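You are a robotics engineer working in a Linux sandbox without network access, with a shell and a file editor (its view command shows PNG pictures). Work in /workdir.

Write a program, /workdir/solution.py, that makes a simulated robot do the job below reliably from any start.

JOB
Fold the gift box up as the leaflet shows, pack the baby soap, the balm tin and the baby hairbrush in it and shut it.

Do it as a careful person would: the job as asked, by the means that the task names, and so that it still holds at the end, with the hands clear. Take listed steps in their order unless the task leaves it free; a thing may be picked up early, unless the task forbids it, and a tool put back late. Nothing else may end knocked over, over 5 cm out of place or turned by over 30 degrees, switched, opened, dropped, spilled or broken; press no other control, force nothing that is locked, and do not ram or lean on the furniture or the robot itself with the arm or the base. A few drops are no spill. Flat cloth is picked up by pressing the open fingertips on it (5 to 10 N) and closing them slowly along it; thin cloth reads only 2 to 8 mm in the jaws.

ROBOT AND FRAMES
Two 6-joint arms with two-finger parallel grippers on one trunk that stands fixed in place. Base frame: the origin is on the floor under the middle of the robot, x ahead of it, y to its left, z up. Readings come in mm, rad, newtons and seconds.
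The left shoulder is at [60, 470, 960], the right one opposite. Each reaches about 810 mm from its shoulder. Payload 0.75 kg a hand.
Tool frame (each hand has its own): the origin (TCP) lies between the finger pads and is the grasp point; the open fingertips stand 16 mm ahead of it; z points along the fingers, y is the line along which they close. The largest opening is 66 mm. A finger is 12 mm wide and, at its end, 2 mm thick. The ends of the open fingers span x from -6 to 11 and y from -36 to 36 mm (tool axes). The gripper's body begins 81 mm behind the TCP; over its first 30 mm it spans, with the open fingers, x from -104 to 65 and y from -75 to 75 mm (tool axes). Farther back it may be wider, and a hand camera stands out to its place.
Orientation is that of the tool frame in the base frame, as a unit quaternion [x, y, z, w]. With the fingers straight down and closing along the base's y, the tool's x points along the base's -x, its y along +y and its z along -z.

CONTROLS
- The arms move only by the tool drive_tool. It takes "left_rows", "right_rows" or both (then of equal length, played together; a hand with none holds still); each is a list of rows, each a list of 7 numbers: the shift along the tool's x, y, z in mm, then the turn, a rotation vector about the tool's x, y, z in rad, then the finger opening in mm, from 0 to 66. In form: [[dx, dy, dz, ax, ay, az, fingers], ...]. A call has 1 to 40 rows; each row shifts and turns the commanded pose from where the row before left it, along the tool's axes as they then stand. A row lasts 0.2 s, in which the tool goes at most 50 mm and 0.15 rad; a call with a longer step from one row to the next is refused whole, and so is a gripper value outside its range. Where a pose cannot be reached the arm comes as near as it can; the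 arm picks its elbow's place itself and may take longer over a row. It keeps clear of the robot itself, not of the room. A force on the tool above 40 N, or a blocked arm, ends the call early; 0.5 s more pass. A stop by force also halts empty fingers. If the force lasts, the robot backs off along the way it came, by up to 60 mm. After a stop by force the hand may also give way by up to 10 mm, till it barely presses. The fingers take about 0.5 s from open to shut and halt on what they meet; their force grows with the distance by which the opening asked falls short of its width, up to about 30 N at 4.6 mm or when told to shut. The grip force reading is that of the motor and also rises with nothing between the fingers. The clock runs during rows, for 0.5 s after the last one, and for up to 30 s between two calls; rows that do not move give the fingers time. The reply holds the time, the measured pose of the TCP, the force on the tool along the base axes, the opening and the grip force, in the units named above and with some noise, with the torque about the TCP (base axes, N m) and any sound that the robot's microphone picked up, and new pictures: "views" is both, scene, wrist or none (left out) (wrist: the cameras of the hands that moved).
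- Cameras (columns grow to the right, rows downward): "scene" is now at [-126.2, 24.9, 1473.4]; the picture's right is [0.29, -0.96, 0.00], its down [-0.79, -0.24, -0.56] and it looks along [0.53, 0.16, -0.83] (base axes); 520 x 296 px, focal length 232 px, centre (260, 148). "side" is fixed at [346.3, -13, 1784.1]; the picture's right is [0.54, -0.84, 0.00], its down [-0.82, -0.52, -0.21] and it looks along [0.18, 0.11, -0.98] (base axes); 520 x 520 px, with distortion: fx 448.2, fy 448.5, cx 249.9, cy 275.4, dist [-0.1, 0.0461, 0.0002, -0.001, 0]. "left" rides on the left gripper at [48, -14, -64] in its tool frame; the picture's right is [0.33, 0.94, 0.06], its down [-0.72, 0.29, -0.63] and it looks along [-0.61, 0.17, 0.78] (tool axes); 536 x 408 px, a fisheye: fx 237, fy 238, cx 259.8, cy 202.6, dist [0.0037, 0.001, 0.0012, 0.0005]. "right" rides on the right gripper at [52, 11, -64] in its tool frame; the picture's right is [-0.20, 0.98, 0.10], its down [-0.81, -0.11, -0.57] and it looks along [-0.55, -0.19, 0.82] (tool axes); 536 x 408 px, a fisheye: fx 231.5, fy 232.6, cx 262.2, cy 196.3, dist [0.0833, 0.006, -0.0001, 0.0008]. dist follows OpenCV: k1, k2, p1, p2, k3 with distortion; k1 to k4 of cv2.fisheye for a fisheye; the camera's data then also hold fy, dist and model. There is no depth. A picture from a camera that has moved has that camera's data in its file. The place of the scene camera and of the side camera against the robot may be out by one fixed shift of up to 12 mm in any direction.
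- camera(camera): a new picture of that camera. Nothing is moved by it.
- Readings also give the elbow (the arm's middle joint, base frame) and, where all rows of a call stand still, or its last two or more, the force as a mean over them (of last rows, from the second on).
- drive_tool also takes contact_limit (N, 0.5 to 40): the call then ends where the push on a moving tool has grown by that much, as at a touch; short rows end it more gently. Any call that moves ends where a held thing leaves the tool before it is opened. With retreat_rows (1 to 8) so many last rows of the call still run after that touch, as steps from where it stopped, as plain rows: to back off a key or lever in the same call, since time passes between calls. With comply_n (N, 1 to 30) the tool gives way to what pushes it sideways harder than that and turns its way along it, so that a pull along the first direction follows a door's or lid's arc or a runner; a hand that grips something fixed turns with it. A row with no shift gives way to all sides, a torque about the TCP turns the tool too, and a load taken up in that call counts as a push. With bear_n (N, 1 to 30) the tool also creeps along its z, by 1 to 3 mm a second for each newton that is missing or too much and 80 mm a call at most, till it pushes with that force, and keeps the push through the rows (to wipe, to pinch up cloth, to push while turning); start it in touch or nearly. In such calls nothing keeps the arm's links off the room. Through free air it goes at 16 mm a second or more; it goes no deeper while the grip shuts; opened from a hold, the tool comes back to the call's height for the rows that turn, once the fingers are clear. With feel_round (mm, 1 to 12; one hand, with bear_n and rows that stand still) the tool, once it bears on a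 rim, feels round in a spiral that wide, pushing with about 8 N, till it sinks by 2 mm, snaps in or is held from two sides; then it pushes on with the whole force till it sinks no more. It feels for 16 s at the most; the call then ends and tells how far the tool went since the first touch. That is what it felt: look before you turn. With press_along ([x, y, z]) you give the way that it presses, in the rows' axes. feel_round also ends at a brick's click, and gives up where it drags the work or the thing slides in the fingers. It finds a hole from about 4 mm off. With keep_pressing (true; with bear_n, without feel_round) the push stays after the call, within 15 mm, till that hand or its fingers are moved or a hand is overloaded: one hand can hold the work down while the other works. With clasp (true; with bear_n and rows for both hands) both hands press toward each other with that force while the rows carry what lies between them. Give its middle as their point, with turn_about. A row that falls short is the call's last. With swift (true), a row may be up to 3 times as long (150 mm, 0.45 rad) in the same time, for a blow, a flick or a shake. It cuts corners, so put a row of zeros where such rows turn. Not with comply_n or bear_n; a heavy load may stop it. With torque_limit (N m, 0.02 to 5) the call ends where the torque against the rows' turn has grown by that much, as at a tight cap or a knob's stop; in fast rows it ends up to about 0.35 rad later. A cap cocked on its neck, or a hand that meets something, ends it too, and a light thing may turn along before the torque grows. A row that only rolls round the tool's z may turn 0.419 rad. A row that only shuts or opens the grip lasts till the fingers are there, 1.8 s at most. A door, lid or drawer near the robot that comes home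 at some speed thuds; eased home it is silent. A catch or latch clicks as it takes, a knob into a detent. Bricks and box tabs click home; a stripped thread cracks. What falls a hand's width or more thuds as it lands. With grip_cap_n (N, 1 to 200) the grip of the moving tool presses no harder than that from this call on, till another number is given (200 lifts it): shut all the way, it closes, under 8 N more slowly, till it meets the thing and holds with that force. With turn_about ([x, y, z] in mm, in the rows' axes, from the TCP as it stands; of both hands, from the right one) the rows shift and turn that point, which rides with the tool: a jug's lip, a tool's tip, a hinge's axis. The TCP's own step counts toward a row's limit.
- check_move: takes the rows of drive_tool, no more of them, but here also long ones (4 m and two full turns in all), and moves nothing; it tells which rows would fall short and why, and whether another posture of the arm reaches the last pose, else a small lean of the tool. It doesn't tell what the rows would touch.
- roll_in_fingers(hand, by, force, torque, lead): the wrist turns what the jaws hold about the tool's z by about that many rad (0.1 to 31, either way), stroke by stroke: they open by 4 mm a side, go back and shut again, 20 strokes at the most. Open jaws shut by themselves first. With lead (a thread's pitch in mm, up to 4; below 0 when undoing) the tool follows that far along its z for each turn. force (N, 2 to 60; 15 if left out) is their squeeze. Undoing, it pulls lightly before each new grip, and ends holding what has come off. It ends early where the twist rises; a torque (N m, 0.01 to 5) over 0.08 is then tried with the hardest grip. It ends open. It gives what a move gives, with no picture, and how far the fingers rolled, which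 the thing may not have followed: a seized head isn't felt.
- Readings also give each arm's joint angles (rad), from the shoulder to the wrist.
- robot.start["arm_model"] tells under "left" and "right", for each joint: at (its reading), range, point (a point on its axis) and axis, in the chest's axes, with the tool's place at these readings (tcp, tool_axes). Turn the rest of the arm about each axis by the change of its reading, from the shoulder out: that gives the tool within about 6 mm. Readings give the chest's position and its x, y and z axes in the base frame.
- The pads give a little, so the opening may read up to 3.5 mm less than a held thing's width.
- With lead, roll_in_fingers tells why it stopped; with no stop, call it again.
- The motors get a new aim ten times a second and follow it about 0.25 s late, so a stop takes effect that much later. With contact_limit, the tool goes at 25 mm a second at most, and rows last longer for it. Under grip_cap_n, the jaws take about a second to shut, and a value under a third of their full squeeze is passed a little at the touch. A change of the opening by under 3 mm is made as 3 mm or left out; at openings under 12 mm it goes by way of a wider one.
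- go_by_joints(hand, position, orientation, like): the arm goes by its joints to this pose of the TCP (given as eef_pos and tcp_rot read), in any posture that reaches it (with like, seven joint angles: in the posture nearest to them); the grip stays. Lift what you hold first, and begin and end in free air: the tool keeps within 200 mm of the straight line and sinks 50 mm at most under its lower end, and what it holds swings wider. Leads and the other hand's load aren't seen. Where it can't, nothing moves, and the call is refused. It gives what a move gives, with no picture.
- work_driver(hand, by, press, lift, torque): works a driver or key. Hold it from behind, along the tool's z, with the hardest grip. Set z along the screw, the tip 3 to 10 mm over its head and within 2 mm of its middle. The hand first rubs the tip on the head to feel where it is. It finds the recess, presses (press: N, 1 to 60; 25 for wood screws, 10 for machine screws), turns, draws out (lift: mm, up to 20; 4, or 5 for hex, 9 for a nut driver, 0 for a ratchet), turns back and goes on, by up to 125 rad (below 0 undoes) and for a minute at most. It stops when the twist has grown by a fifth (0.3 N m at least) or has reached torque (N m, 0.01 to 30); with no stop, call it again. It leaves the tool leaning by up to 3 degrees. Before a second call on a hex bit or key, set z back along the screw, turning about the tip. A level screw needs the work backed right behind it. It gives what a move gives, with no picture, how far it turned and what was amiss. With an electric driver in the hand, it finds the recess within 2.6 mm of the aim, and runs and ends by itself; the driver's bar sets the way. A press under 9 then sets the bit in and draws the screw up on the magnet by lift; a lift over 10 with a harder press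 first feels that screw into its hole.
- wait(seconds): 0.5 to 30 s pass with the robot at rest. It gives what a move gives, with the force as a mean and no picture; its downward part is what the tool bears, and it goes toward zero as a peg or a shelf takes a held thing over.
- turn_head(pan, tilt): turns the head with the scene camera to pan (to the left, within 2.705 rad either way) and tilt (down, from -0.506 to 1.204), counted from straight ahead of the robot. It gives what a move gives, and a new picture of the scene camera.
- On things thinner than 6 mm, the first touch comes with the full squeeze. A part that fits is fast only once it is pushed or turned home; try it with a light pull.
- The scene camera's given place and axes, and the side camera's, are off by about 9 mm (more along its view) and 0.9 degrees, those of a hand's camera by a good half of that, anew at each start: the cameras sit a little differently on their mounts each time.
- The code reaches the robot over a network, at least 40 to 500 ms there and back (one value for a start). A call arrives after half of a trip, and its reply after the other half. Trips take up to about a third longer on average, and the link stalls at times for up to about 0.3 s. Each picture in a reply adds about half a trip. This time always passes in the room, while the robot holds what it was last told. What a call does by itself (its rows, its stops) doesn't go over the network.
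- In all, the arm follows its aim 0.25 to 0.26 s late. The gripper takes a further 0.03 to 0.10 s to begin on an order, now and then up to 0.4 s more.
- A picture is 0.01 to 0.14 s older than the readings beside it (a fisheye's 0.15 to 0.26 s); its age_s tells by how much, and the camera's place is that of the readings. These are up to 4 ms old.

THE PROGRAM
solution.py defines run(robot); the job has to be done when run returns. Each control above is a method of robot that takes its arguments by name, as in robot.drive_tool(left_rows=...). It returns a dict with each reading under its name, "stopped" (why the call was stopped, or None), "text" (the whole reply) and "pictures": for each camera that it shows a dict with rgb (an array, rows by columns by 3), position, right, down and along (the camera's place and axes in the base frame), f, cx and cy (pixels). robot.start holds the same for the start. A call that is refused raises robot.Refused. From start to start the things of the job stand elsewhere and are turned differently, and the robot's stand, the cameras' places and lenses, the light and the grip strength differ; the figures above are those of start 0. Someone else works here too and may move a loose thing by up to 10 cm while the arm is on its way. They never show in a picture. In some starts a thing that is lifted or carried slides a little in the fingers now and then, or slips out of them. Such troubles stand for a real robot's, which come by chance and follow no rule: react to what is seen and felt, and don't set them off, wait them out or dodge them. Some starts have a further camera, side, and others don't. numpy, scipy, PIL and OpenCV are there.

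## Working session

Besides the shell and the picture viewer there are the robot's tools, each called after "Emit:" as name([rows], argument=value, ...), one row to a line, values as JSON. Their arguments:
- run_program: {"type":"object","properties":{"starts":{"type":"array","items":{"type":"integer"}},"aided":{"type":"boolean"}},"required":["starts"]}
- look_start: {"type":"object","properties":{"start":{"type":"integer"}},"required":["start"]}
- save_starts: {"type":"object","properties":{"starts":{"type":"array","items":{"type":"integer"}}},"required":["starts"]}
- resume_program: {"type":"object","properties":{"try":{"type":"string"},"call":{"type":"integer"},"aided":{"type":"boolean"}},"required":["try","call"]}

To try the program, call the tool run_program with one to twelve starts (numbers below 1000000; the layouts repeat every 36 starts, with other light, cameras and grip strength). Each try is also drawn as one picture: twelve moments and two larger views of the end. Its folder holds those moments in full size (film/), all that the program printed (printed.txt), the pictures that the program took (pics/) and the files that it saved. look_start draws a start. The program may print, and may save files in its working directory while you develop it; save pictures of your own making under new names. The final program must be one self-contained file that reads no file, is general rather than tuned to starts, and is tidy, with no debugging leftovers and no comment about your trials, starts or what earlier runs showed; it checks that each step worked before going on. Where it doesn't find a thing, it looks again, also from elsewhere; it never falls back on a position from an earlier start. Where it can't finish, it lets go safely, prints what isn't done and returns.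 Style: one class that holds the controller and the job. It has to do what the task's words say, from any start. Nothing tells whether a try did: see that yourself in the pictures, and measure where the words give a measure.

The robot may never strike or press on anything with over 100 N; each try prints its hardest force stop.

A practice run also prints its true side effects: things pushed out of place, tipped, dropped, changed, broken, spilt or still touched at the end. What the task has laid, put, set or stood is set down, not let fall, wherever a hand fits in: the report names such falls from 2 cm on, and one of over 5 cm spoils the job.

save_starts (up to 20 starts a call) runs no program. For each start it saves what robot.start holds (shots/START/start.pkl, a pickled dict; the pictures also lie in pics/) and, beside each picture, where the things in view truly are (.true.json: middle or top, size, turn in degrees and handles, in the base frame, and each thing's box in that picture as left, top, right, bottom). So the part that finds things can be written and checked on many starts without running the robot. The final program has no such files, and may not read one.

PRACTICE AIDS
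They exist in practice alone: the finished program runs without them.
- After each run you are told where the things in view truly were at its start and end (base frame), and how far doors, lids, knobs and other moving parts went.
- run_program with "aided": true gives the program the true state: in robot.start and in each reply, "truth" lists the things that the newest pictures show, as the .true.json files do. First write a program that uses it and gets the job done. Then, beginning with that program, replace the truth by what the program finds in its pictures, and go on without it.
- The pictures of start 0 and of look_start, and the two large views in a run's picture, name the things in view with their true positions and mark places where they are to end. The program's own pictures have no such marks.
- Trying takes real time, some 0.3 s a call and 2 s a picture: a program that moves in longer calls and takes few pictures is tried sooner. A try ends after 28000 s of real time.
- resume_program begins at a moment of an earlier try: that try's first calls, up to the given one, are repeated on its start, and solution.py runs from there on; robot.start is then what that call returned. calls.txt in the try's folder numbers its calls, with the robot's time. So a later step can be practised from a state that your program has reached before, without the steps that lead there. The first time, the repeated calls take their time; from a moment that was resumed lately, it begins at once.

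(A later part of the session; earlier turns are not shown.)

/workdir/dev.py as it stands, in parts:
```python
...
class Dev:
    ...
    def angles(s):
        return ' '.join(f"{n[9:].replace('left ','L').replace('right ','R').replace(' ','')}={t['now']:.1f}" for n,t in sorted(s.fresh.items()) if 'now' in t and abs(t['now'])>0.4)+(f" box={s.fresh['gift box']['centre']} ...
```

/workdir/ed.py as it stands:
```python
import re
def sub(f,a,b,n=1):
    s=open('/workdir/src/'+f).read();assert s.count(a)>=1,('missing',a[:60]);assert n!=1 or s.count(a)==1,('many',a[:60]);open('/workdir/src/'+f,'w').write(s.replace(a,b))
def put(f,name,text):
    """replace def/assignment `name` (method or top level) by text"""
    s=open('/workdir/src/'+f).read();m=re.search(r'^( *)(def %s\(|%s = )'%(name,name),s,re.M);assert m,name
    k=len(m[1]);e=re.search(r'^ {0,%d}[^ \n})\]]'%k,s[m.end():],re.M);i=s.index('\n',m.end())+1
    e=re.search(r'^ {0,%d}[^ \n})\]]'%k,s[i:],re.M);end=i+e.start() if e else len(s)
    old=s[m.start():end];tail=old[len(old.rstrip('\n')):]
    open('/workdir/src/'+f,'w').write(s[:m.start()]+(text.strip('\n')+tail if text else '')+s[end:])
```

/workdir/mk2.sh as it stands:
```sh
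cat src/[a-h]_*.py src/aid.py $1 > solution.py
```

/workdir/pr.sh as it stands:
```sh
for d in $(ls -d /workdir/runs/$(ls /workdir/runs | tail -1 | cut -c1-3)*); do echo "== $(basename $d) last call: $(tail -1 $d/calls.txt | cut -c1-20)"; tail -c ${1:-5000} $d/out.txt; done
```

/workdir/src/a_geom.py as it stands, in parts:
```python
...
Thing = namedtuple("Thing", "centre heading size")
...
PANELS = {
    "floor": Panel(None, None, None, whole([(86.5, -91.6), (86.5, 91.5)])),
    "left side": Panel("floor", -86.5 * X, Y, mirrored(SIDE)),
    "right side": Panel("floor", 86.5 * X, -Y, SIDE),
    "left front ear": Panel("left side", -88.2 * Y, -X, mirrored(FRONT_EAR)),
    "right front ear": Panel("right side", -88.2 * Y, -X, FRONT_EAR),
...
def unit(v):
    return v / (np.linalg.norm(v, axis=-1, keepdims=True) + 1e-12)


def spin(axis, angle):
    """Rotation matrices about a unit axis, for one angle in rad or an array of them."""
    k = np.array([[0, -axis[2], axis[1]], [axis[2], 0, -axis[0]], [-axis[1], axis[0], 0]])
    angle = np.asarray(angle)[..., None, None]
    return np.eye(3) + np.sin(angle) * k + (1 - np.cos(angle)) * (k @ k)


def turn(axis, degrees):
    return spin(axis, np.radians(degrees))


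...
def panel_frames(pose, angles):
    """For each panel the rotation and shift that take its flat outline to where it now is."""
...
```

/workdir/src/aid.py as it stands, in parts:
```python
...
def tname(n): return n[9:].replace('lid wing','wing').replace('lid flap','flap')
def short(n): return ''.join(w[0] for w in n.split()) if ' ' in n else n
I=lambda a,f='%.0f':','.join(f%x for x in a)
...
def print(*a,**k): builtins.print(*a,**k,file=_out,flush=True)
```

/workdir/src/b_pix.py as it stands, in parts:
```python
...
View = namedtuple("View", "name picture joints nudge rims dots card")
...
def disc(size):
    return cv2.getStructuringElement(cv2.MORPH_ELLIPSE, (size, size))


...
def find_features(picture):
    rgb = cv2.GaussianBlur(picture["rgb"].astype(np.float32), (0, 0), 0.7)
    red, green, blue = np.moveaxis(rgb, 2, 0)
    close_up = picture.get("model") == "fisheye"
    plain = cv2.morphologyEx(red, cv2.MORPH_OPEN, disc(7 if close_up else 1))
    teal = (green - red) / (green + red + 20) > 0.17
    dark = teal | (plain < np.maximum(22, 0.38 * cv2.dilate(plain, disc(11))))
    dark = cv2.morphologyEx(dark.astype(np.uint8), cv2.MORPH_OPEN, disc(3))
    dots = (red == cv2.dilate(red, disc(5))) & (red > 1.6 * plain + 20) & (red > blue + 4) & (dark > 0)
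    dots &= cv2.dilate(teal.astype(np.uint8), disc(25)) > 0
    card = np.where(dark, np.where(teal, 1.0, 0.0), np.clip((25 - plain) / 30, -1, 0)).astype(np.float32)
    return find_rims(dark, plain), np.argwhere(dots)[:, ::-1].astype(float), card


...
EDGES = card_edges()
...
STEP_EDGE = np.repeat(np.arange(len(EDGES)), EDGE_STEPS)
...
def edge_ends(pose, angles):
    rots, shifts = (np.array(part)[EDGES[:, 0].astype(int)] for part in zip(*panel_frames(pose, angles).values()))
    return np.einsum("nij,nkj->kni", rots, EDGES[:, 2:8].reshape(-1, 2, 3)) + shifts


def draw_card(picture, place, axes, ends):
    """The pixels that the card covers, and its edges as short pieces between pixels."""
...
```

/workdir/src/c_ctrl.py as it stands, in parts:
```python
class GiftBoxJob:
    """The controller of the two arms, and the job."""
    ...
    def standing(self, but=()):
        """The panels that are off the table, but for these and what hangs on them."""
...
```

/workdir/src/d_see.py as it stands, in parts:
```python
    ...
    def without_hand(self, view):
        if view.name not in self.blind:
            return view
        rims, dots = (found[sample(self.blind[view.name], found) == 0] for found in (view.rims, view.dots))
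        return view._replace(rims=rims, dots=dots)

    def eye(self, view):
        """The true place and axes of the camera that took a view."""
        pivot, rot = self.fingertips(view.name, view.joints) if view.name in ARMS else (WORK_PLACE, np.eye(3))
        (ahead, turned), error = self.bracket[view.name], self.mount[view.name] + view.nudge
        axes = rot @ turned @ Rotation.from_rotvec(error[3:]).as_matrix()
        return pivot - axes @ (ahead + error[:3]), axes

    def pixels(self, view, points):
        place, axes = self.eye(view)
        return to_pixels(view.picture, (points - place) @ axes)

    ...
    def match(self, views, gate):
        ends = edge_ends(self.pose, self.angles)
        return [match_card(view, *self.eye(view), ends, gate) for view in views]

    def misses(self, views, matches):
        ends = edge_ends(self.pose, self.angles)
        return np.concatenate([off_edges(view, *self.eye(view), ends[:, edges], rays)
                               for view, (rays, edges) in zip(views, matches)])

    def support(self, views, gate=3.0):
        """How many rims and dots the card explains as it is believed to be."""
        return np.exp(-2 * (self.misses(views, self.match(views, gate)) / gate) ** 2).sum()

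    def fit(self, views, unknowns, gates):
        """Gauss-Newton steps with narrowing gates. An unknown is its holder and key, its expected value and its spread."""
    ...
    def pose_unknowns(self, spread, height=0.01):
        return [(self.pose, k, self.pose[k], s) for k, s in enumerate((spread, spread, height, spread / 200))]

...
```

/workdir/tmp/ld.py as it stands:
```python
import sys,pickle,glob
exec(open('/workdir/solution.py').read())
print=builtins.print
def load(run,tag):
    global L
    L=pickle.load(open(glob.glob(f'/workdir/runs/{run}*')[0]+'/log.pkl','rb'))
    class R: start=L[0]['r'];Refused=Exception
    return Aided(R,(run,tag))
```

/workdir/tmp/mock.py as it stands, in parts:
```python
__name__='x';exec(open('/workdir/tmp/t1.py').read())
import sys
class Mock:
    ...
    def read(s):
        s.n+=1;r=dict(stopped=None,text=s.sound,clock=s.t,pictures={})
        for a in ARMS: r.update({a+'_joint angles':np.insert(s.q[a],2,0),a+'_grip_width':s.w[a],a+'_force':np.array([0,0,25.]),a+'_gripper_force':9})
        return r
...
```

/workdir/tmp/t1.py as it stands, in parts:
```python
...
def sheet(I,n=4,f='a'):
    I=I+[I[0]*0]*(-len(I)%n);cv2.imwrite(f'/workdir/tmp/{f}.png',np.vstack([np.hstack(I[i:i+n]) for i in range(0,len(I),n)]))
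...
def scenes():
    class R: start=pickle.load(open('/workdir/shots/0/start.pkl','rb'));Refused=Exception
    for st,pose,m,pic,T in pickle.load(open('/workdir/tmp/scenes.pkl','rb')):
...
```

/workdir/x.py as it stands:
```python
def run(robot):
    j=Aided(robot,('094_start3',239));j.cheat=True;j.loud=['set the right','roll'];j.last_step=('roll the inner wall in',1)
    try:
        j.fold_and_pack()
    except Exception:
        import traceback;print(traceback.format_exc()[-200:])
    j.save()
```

```bash
cd /workdir; sh pr.sh 9000
```

```text
== 096_start3 last call: 1218 2673.9 s camera
   243 l:(-42,56,9) m(-2,1,-1) F(-1,1,1) w0
   246 l:(-41,56,5) m(-1,1,2) F(-4,2,20) w0
   250 r:(133,-34,24) m(-2,1,3) F(0,0,1) w0
   253 r:(64,-36,30) m(-4,-1,-2) F(6,3,3) w0 rs=136
   256 r:(63,-36,28) m(0,-1,2) F(8,6,5) w0 rbe=-9 rfe=-9 rs=139
   259 r:(59,-36,25) m(0,-1,2) F(5,-1,14) w0 rbe=-28 rfe=-28 rs=147
   262 r:(54,-36,15) m(-2,-1,-2) F(8,1,15) w0 rbe=-76 rfe=-76 rs=160
   265 r:(54,-36,15) m(-2,-1,-2) F(6,-0,15) w0 rbe=-77 rfe=-77 rs=160
   268 r:(98,-37,40) m(1,-2,1) F(-3,-3,2) w0 rbe=-40 rfe=-40 rs=90
   271 r:(98,-41,90) m(0,-3,-5) F(0,-0,-2) w0 rbe=-40 rfe=-40 rs=90
   274 l:(-39,56,77) m(1,0,1) F(0,1,-1) w0 rbe=-40 rfe=-40 rs=90
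274 set the right side upright 1 right: 285 look rs=91/90 rfe=-41 rbe=-39
300 left side 2 right: 310 look ls=16
324 left side 2 right: 334 look ls=26
348 left side 2 right: 358 look ls=34
369 left side 2 right: 379 look d(3,1,-0,-0) ls=63
393 set the left side upright 1 right: 404 look ls=90 lfe=-34 lbe=-34
419 set the left side upright 1 right: 430 look ls=95 lfe=-41 lbe=-40
443 right front ear 3 right: 454 look rs=82 rfe=97/91
466 right back ear 11 left: 477 look rs=81 rfe=95/91 rbe=94
490 left front ear 8 right: 501 look ls=83 lfe=96/91
515 left back ear 6 left: 526 look ls=78 lbe=94/93
541 inner wall 5 right: 551 look lfe=89/85 wt=-3/0 iw=15/11
568 raise the front wall 2 right: 579 look lfe=90 fw=43 iw=18/23
584 true the right side 0 left: 594 look d(4,-1,-0,-0) rs=92
599 true the left side 0 left: 609 look d(-8,3,-0,0) ls=92
   613 l:(-45,55,7) m(-0,-0,-1) F(1,-1,1) w0
   616 l:(-46,55,5) m(-1,0,3) F(-2,1,19) w0
   620 r:(35,-187,40) m(-0,1,-0) F(0,-0,2) w44
   623 r:(34,-152,42) m(-1,2,2) F(-2,-2,0) w43 fw=54
   626 r:(33,-144,47) m(-2,-2,-1) F(0,-0,-2) w43 fw=60
   629 r:(35,-130,53) m(0,-1,-0) F(-2,-3,2) w43 fw=73
   632 r:(38,-116,57) m(3,-1,1) F(-2,-3,2) w43 fw=84
   635 r:(34,-105,54) m(-1,1,-1) F(-1,-5,2) w43 fw=91 iw=29 wt=7
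   638 r:(34,-100,52) m(-1,-2,-2) F(-2,-10,5) w43 fw=91 iw=40 rfe=107 wt=16
   641 r:(36,-92,47) m(1,-0,-0) F(-2,-7,6) w43 fw=91 iw=40 rfe=108 wt=40
   644 r:(36,-84,40) m(1,1,1) F(-1,-3,5) w44 fw=91 iw=40 rfe=102 wt=61
   647 r:(36,-78,32) m(1,-1,0) F(-1,-1,4) w39 fw=91 iw=40 wt=77
   650 r:(36,-74,23) m(1,1,1) F(-1,-2,3) w39 fw=90 iw=40 wt=90
   653 r:(35,-76,15) m(0,0,1) F(-1,-1,2) w35 fw=90 iw=44 wt=98
   656 r:(36,-78,6) m(1,-0,1) F(-1,-3,4) w30 fw=90 iw=56 wt=98
   659 r:(37,-77,5) m(2,1,1) F(-1,-4,3) w30 fw=90 iw=57 wt=98
   662 r:(38,-82,4) m(3,-1,1) F(1,2,2) w20 fw=89 iw=86 wt=81
   ! 663 row 4 (right hand): the held thing left the tool
   666 r:(37,-84,4) m(2,-0,0) F(1,0,1) w13 fw=90 iw=109 wt=70
   669 r:(38,-86,4) m(3,1,0) F(2,3,-2) w9 fw=90 iw=108 wt=72
   672 r:(37,-86,4) m(2,2,-0) F(3,6,-1) w8 fw=90 iw=109 wt=71
   675 r:(37,-87,4) m(0,-0,0) F(-2,4,0) w8 fw=90 iw=109 wt=72
   678 r:(39,-93,3) m(2,-5,-1) F(1,10,1) w14 fw=90 iw=103 wt=78
   681 r:(40,-96,3) m(3,-5,-1) F(2,9,1) w17 fw=90 iw=102 wt=79
   684 r:(40,-98,3) m(3,-6,-1) F(1,9,2) w22 fw=90 iw=101 wt=79
   687 r:(40,-100,3) m(3,-5,-1) F(-0,7,1) w26 fw=90 iw=101 wt=80
   690 r:(40,-101,3) m(3,-6,-1) F(-2,4,0) w26 fw=90 iw=101 wt=80
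   693 r:(40,-100,3) m(3,-5,-1) F(0,5,1) w26 fw=90 iw=101 wt=80
   696 r:(40,-101,3) m(3,-6,-1) F(-1,3,0) w26 fw=90 iw=101 wt=80
   699 r:(40,-100,3) m(3,-5,-1) F(0,3,0) w25 fw=90 iw=101 wt=80
   702 r:(40,-100,3) m(3,-5,-1) F(1,2,-0) w25 fw=90 iw=101 wt=80
   705 r:(40,-101,3) m(3,-6,-1) F(-1,0,-1) w25 fw=90 iw=101 wt=80
   708 r:(40,-99,3) m(3,-4,-1) F(1,2,-0) w25 fw=90 iw=100 wt=80
   711 r:(40,-98,3) m(3,-3,-1) F(2,1,-1) w25 fw=90 iw=100 wt=80
   714 r:(40,-97,3) m(3,-3,-1) F(-1,-1,1) w25 fw=90 iw=100 wt=80
   717 r:(36,-95,3) m(-1,-1,-1) F(-0,-1,-1) w25 fw=90 iw=100 wt=80
   720 r:(34,-94,3) m(-3,1,-1) F(0,-0,-1) w25 fw=90 iw=100 wt=80
   723 r:(35,-92,4) m(-3,3,0) F(-0,-1,-2) w25 fw=90 iw=100 wt=80
   726 r:(32,-90,4) m(-5,5,0) F(0,-0,-2) w25 fw=90 iw=100 wt=80
   729 r:(31,-89,4) m(-6,6,0) F(1,1,-0) w25 fw=90 iw=100 wt=80
   732 r:(31,-86,6) m(-7,9,2) F(-0,-0,-1) w25 fw=90 iw=100 wt=80
   735 r:(31,-83,8) m(1,3,2) F(-1,-1,-1) w65 fw=90 iw=100 wt=80
   738 r:(31,-86,73) m(-1,-3,-4) F(0,0,-2) w65 fw=90 iw=100 wt=80
   741 l:(-46,55,70) m(-1,1,-4) F(0,-1,-2) w0 fw=90 iw=100 wt=80
741 roll the inner wall in 5 right: 752 look d(0,-3,-0,-1) fw=93/90 wt=1/80 iw=100
   ! 756 heard: click, click
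762 press the tabs home 0 right: 772 look fw=90 wt=77/91 iw=99/88
784 right wing 6 left: 794 look rw=2/0
808 right wing 6 left: 818 look d(-4,2,-0,1) rw=25/18
828 right wing 4 left: 838 look rw=32
850 right wing 4 left: 860 look rw=62/64
872 right wing 4 left: 882 look rw=92
894 right wing 3 left: 904 look rw=100/97
918 left wing 0 left: 928 look d(7,-3,-0,0) lw=23
939 left wing 0 left: 949 look d(4,-2,-0,-0) lw=24/38
960 left wing 0 left: 970 look lw=73/70
984 left wing 0 left: 994 look lw=97/94
1005 flap 0 left: 1015 look flap=18/20
1026 flap 0 left: 1036 look flap=48/34
1048 flap 0 left: 1058 look flap=66
1072 raise the back wall 1 left: 1082 look d(3,1,0,-3) bw=13/25 lid=4/-1
1088 see brush 568,-264,192 0.47 err -4,-5,0
1102 laid brush 414,-28,-17
1106 see brush None 0.44 None
1106 pack the brush 0: 1116 look d(-3,-2,-0,3) rs=95/92
1122 see brush None 0.34 None
1125 see brush 410,-28,344 0.46 err -2,1,1
1128 see brush None 0.00 None
1132 see brush None 0.40 None
1132 pack the brush 0: Setback: the brush is not where it was
1145 look rs=95/92 flap=68/65
1151 see brush None 0.00 None
1154 see brush None 0.00 None
1154 pack the brush 0: Setback: the brush is not where it was
1167 look rs=95/92 flap=68/65
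1173 see brush None 0.00 None
1176 see brush None 0.00 None
1176 pack the brush 0: Setback: the brush is not where it was
1189 look rs=95/92 flap=68/65
1195 see brush None 0.35 None
1198 see brush 410,-28,344 0.46 err -2,1,1
1201 see brush None 0.00 None
1205 see brush None 0.41 None
1205 pack the brush 0: Setback: the brush is not where it was
1218 look flap=68/65
ne 1782, in run
    j.fold_and_pack()
    ~~~~~~~~~~~~~~~^^
  File "solution.py", line 1699, in fold_and_pack
    raise Setback(f"could not {step.title}")
<run_path>.Setback: could not pack the brush

end 1218 cpu 79
```

```bash
cd /workdir && cat > tmp/ds.py <<'E'
# collect look / spot samples from runs into tmp/ds/
import pickle,glob,sys,os
os.makedirs('/workdir/tmp/ds',exist_ok=True)
for d in sorted(sum((glob.glob(f'/workdir/runs/{r}*') for r in sys.argv[1:]),[])):
    try: L=pickle.load(open(d+'/log.pkl','rb'))
    except Exception: continue
    n=os.path.basename(d).replace('start','')
    for i,e in enumerate(L):
        if 'before' in e and 'state' in e: pickle.dump((e['before'],e['views'],e['moved'],e['state']['T'],[x['r']['pictures']['scene'] for x in L[:i] if 'scene' in x['r'].get('pictures',{})][-1]),open(f'/workdir/tmp/ds/look_{n}_{e["call"]:04d}.pkl','wb'))
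        for k,s in enumerate(e.get('spots',[])): pickle.dump(s,open(f'/workdir/tmp/ds/spot_{n}_{i:04d}_{k}.pkl','wb'))
E
python3 tmp/ds.py 094 096; ls tmp/ds | wc -l; cat > tmp/k1.py <<'E'
__name__='x';exec(open('/workdir/tmp/t1.py').read())
class R0: start=pickle.load(open('/workdir/shots/0/start.pkl','rb'));Refused=Exception
def job(st):
    j=GiftBoxJob(R0);j.__dict__.update(copy.deepcopy(st));j.things={k:Thing(*t) for k,t in j.things.items()};return j
def mkview(j,n,p,q): return j.without_hand(View(n,p,q,np.zeros(6),*find_features(p)))
def looks(pat='*'):
    for f in sorted(glob.glob(f'/workdir/tmp/ds/look_{pat}.pkl')):
        st,V,moved,T,head=pickle.load(open(f,'rb'));j=job(st)
        yield f[21:-4],j,[mkview(j,*v) for v in V if v[0]!='scene'],moved,{**j.angles,**{tname(n):t['now'] for n,t in T.items() if 'now' in t}},mkview(j,'scene',head,None)
def overlay(j,v,k=1):
    im=cv2.resize((255*(v.picture['rgb'][:,:,::-1]/255.)**.6).astype(np.uint8),None,fx=k,fy=k,interpolation=cv2.INTER_CUBIC)
    _,P=draw_card(v.picture,*j.eye(v),edge_ends(j.pose,j.angles))
    for p in P[EDGES[STEP_EDGE,1]==0]: cv2.circle(im,tuple(np.int32((p[0]+.5)*k)),0,(0,255,255))
    for p in v.dots: cv2.circle(im,tuple(np.int32((p+.5)*k)),1,(0,0,255))
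    for p in v.rims: cv2.circle(im,tuple(np.int32((p[:2]+.5)*k)),0,(255,0,255))
    return im
E
cat > tmp/k2.py <<'E'
exec(open('/workdir/tmp/k1.py').read())
I_=[]
for p in sys.argv[1:]:
    for n,j,V,moved,A,head in looks(p):
        j.angles=A;j.fit(V,j.pose_unknowns(8),(20,12,7,4,3,2));I_+=[overlay(j,v,1.3) for v in V]
sheet(I_,2)
E
python3 tmp/k2.py 094_3_0474 096_3_0579
```

```text
120
```

View /workdir/tmp/a.png

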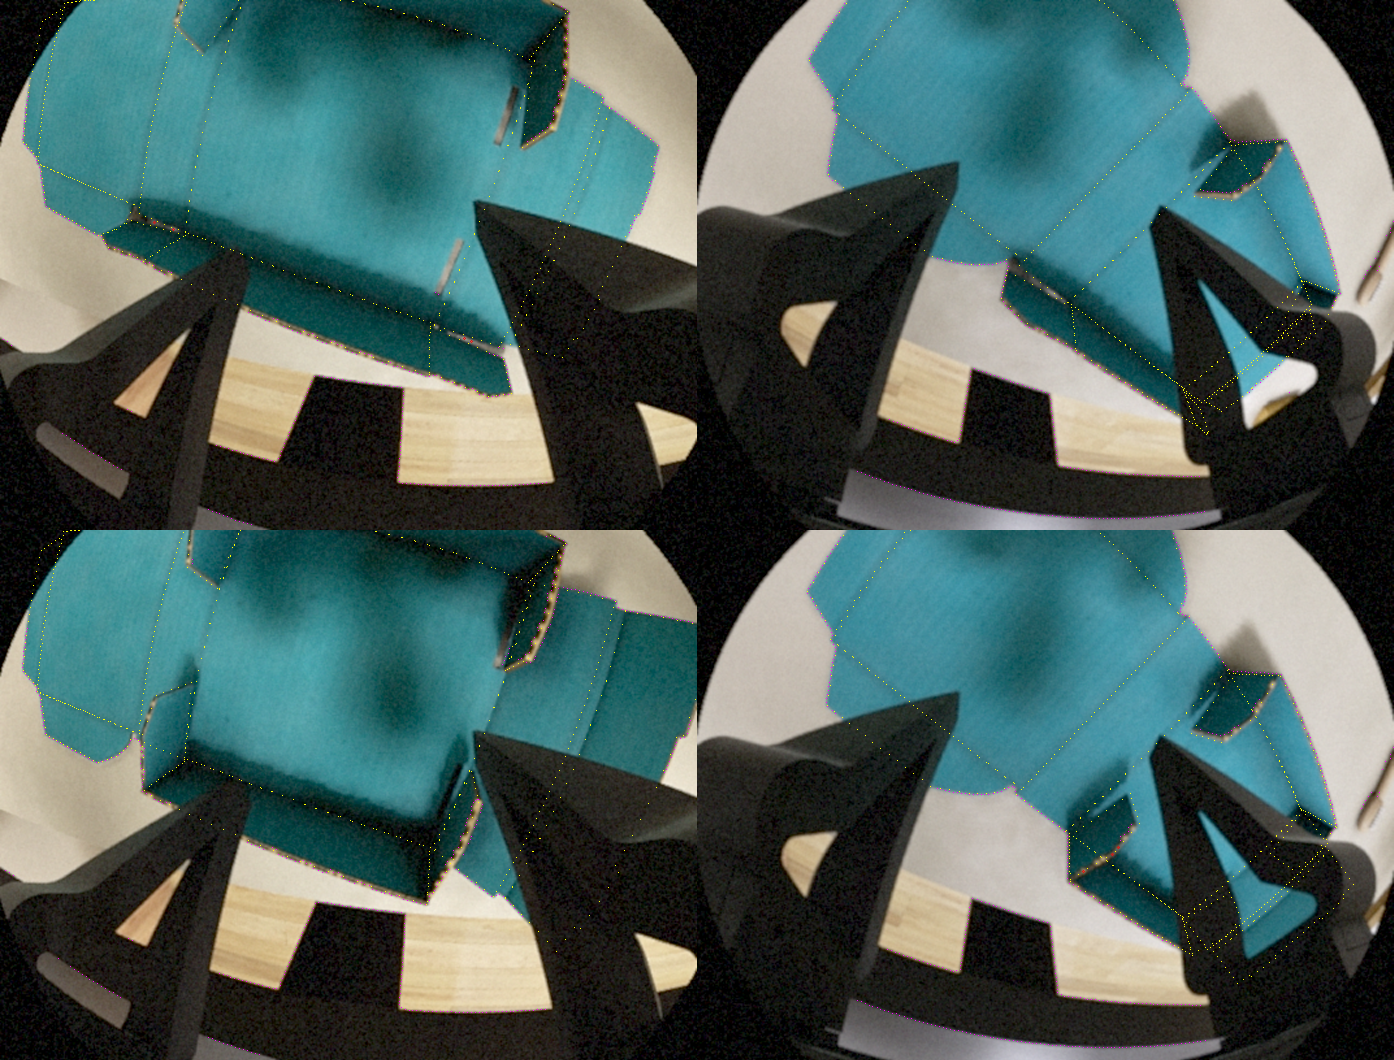

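```bash
cd /workdir && cat > tmp/k3.py <<'E'
exec(open('/workdir/tmp/k1.py').read())
I_=[]
for p,k in (('096_3_0772',0),('094_6_0621',0),('096_3_1036',1),('096_3_1082',1)):
    for n,j,V,moved,A,head in looks(p):
        rgb=cv2.GaussianBlur(V[k].picture['rgb'].astype(np.float32),(0,0),.8);r,g,b=np.moveaxis(rgb,2,0)
        w=r-.35*g;th=w-cv2.morphologyEx(w,cv2.MORPH_OPEN,disc(9))
        I_+=[V[k].picture['rgb'][:,:,::-1],np.uint8(np.clip(th*5,0,255))[...,None].repeat(3,2)]
sheet([cv2.resize(i,None,fx=.9,fy=.9,interpolation=cv2.INTER_AREA) for i in I_],4)
E
python3 tmp/k3.py
```

```text
(no output)
```

View /workdir/tmp/a.png

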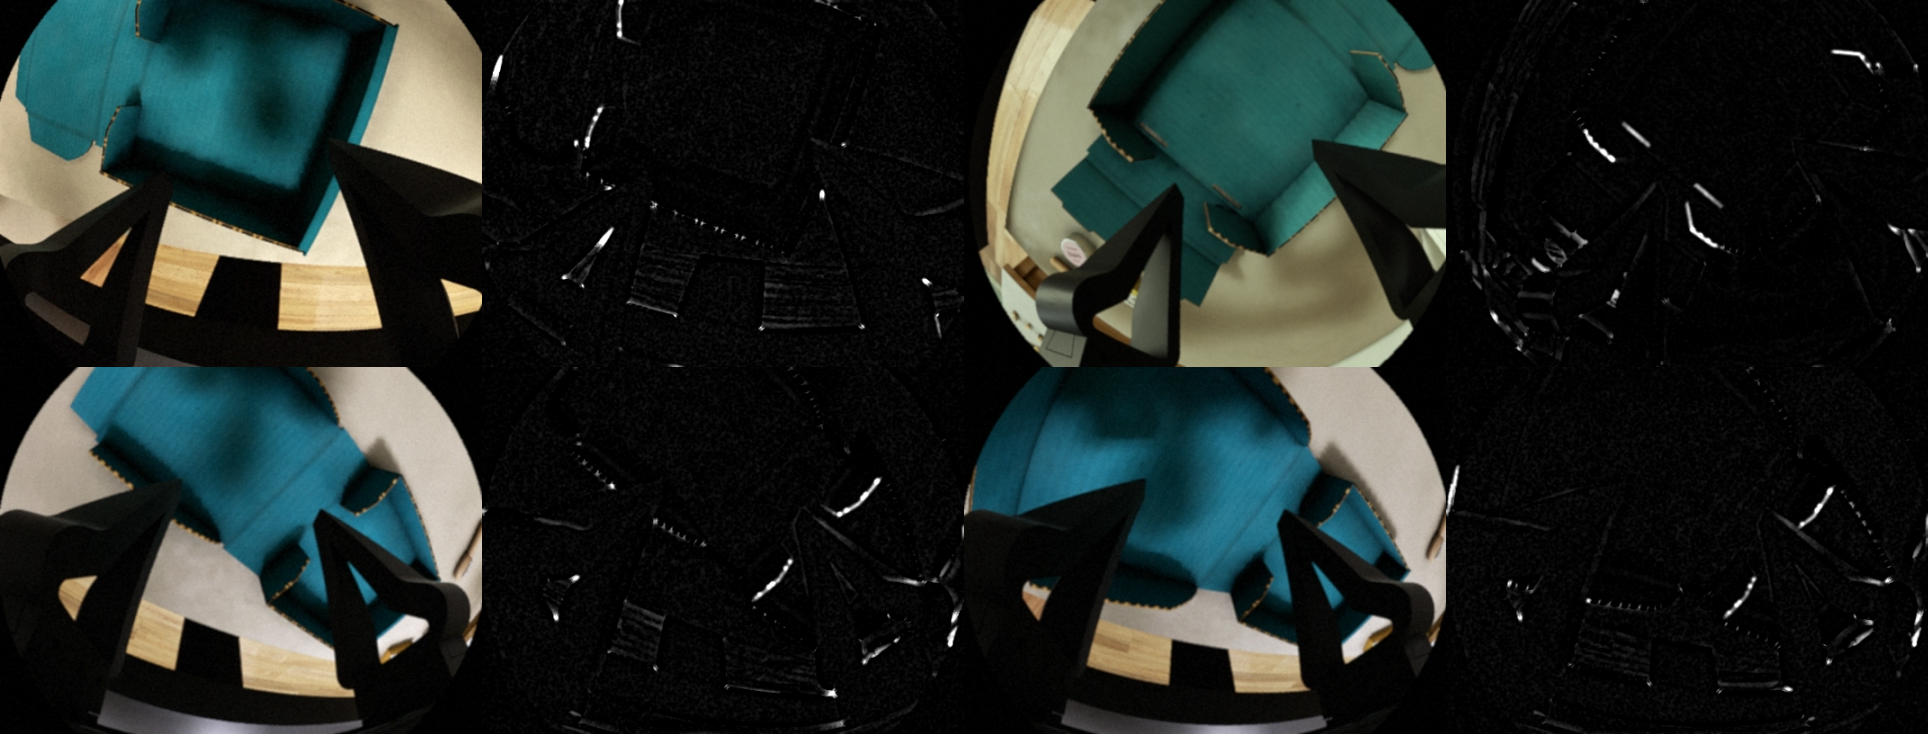

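```bash
cd /workdir && python3 - <<'E'
from ed import *
f='b_pix.py'
sub(f,'''    dots = (red == cv2.dilate(red, disc(5))) & (red > 1.6 * plain + 20) & (red > blue + 4) & (dark > 0)
    dots &= cv2.dilate(teal.astype(np.uint8), disc(25)) > 0
''','''    brown = cv2.morphologyEx(cv2.GaussianBlur(red - 0.35 * green, (0, 0), 0.8), cv2.MORPH_TOPHAT, disc(9))
    dots = (brown == cv2.dilate(brown, np.ones((1, 5)))) | (brown == cv2.dilate(brown, np.ones((5, 1))))
    dots &= (brown > np.maximum(12, 0.55 * cv2.dilate(brown, disc(5)))) & (dark > 0) & close_up
    dots &= (cv2.dilate(teal.astype(np.uint8), disc(25)) > 0) & (np.indices(red.shape).sum(0) % 2 == 0)
''')
E
sh mk2.sh x.py; cat > tmp/k4.py <<'E'
exec(open('/workdir/tmp/k1.py').read())
from collections import defaultdict
E=defaultdict(list)
for n,j,V,moved,A,head in looks():
    j.angles=dict(A);j.fit(V,j.pose_unknowns(8),(20,12,7,4));S=j.standing()
    j.fit(V,j.pose_unknowns(4)+[(j.angles,k,A[k],5) for k in S],(6,4,3,2))
    for k in S:
        if abs(A[k])>8: E[k,A[k]>70].append(j.angles[k]-A[k])
t=time.time();j.support(V);print(time.time()-t)
for k,v in sorted(E.items()): print(k,len(v),np.percentile(v,[0,25,50,75,100]))
E
export OMP_NUM_THREADS=1; time python3 tmp/k4.py
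```

```text
0.0038814544677734375
('back wall', False) 6 [-3.46 -2.54 -2.44 -2.27 -0.83]
('flap', False) 9 [-2.21  1.84  2.69  3.11  5.2 ]
('front wall', False) 29 [-1.76  0.38  1.03  1.62  2.91]
('front wall', True) 21 [-1.22 -0.49  0.03  0.51  0.86]
('inner wall', False) 25 [-4.32 -2.96 -2.23  3.01  6.4 ]
('inner wall', True) 28 [-1.24  0.    0.    0.    1.67]
('left back ear', False) 9 [-0.81  0.06  0.3   0.36  0.97]
('left back ear', True) 56 [-1.01 -0.55  0.2   0.89  2.15]
('left front ear', False) 7 [-1.24 -0.92 -0.74 -0.65 -0.36]
('left front ear', True) 59 [-2.32  0.    0.    2.27  6.65]
('left side', False) 18 [-0.75 -0.14  0.19  0.4   1.19]
('left side', True) 65 [-0.8  -0.05  0.18  0.46  1.42]
('left wing', False) 2 [-0.37 -0.11  0.16  0.42  0.68]
('left wing', True) 11 [1.29 1.58 1.85 2.58 3.  ]
('right back ear', False) 8 [0.15 0.35 0.63 0.69 0.94]
('right back ear', True) 62 [-5.15 -0.16  0.47  1.48  5.34]
('right front ear', False) 7 [-1.34 -1.29 -0.51 -0.    0.01]
('right front ear', True) 65 [-2.02  0.    0.04  4.54  9.37]
('right side', False) 11 [-1.36 -0.99 -0.63  0.85  1.87]
('right side', True) 85 [-1.76 -0.43 -0.14  0.2   3.98]
('right wing', False) 3 [-1.61 -0.31  1.    3.8   6.59]
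('right wing', True) 15 [0.73 1.17 1.38 2.19 2.6 ]
('wall top', False) 12 [-5.18 -3.48 -2.52 -1.26  0.17]
('wall top', True) 21 [-4.59 -1.2  -0.92 -0.43  0.  ]
real	0m10.402s
user	0m9.907s
sys	0m0.436s
```

```bash
cd /workdir && cat > tmp/k5.py <<'E'
exec(open('/workdir/tmp/k1.py').read())
D=[]
for n,j,V,moved,A,head in looks():
    j.angles=dict(A);j.fit(V,j.pose_unknowns(8),(20,12,7,4));D.append((j,V))
names=[n for n in PANELS if n not in('floor','lid')]
for it in range(3):
    for j,V in D: j.fit(V,j.pose_unknowns(4,2),(4,3))
    M=[j.match(V,5) for j,V in D];H={n:PANELS[n].hinge.copy() for n in names}
    def res(x):
        for n,d in zip(names,x.reshape(-1,2)): PANELS[n].hinge[:]=H[n]+d[0]*unit(H[n]*[1,1,0])+d[1]*Z
        return np.concatenate([j.misses(V,m) for (j,V),m in zip(D,M)]+[x/2])
    r=least_squares(res,np.zeros(2*len(names)),loss='cauchy',max_nfev=4);res(r.x)
for n in names: print(n,PANELS[n].hinge)
E
python3 tmp/k5.py; python3 - <<'E'
import pickle,glob,numpy as np
exec(open('/workdir/tmp/k1.py').read())
from collections import defaultdict
E=defaultdict(list)
for f in sorted(glob.glob('/workdir/tmp/ds/look_*.pkl')):
    T=pickle.load(open(f,'rb'))[3];b=T['gift box'];A={tname(n):t['now'] for n,t in T.items() if 'now' in t};F=panel_frames(np.zeros(4),A)
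    for n,t in T.items():
        if 'now' in t and (abs(t['now'])<2 or t['now']>75):
            k=tname(n);E[k,t['now']>75].append(((np.array(t['centre'])-b['centre'])@turn(Z,b['yaw'])-F[k][1])@F[k][0])
for k,v in sorted(E.items()):
    if 'ear' in k[0] or 'wing' in k[0]: print(k,len(v),np.median(v,0))
E
```

```text
left side [-86.56   0.    -0.08]
right side [86.12  0.    0.12]
left front ear [  0.   -87.18  -0.37]
right front ear [  0.   -87.02  -0.36]
left back ear [ 0.   88.86 -0.71]
right back ear [ 0.   88.94 -0.74]
front wall [  0.   -90.89   0.26]
wall top [   0.   -140.68   -1.03]
inner wall [   0.   -147.37    0.68]
back wall [ 0.   89.96  5.32]
left wing [-81.4    0.    -0.61]
right wing [79.55  0.    0.07]
flap [  0.   311.12  -1.42]
('left back ear', False) 29 [-110.96  115.82    0.  ]
('left back ear', True) 55 [-111.2   115.63   -0.02]
('left front ear', False) 29 [-111.3  -117.3    -0.04]
('left front ear', True) 41 [-110.89 -117.49    0.02]
('left wing', False) 85 [-101.03  230.66   -0.03]
('left wing', True) 10 [-101.12  229.81   -0.84]
('right back ear', False) 12 [110.92 115.9    0.05]
('right back ear', True) 62 [111.11 115.81  -0.01]
('right front ear', False) 17 [ 110.87 -117.08    0.  ]
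('right front ear', True) 65 [ 111.23 -117.37    0.25]
('right wing', False) 80 [101.01 230.52  -0.03]
('right wing', True) 15 [100.94 230.98   0.52]
```

```bash
cd /workdir && cat > tmp/k4.py <<'E'
exec(open('/workdir/tmp/k1.py').read())
from collections import defaultdict
D=[x for x in looks() if x[4]['right front ear']>60 and x[4]['front wall']<50];E0=EDGES.copy()
for d in (0,1.5,3):
  E=defaultdict(list);EDGES[:]=E0;m=EDGES[:,8]>0
  for c in(2,5): EDGES[m,c]-=d*np.sign(EDGES[m,c])
  for n,j,V,moved,A,head in D:
    j.angles=dict(A);j.fit(V,j.pose_unknowns(8),(20,12,7,4));S=j.standing()
    j.fit(V,j.pose_unknowns(4)+[(j.angles,k,A[k],5) for k in S],(6,4,3,2))
    for k in S:
        if abs(A[k])>60: E[k].append(j.angles[k]-A[k])
  print(d,*[f"{short(k)} {I(np.percentile(v,[10,50,90]),'%.1f')};" for k,v in sorted(E.items())])
EDGES[:]=E0;I_=[]
for n,j,V,moved,A,head in D[1::9][:4]:
    j.angles=dict(A);j.fit(V,j.pose_unknowns(8),(7,4,3));u=j.pixels(V[0],j.pose[:3]+spin(Z,j.pose[3])@[65,-88,35])
    I_.append(cv2.getRectSubPix(overlay(j,V[0],3),(400,400),tuple(u*3)));print(n,A['right front ear'],A['right side'])
sheet(I_)
E
python3 tmp/k4.py
```

```text
0 lbe -0.7,-0.4,0.7; lfe -0.1,2.3,5.9; ls -0.2,0.2,0.9; rbe -0.9,0.1,0.7; rfe 1.8,4.5,7.3; rs -1.4,-0.2,0.1;
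1.5 lbe 0.6,0.9,2.6; lfe -0.7,3.0,5.9; ls -0.2,0.2,0.9; rbe -0.9,0.4,1.8; rfe 2.1,4.4,6.4; rs -1.4,-0.3,0.1;
3 lbe 1.9,2.4,4.1; lfe -0.2,3.7,6.1; ls -0.3,0.2,0.9; rbe -2.4,-1.0,3.1; rfe 1.5,4.3,6.4; rs -1.2,-0.3,0.1;
094_3_0474 84.3 73.6
094_3_0664 84.4 84.9
094_6_0638 82.2 81.3
096_3_0551 90.9 81.2
```

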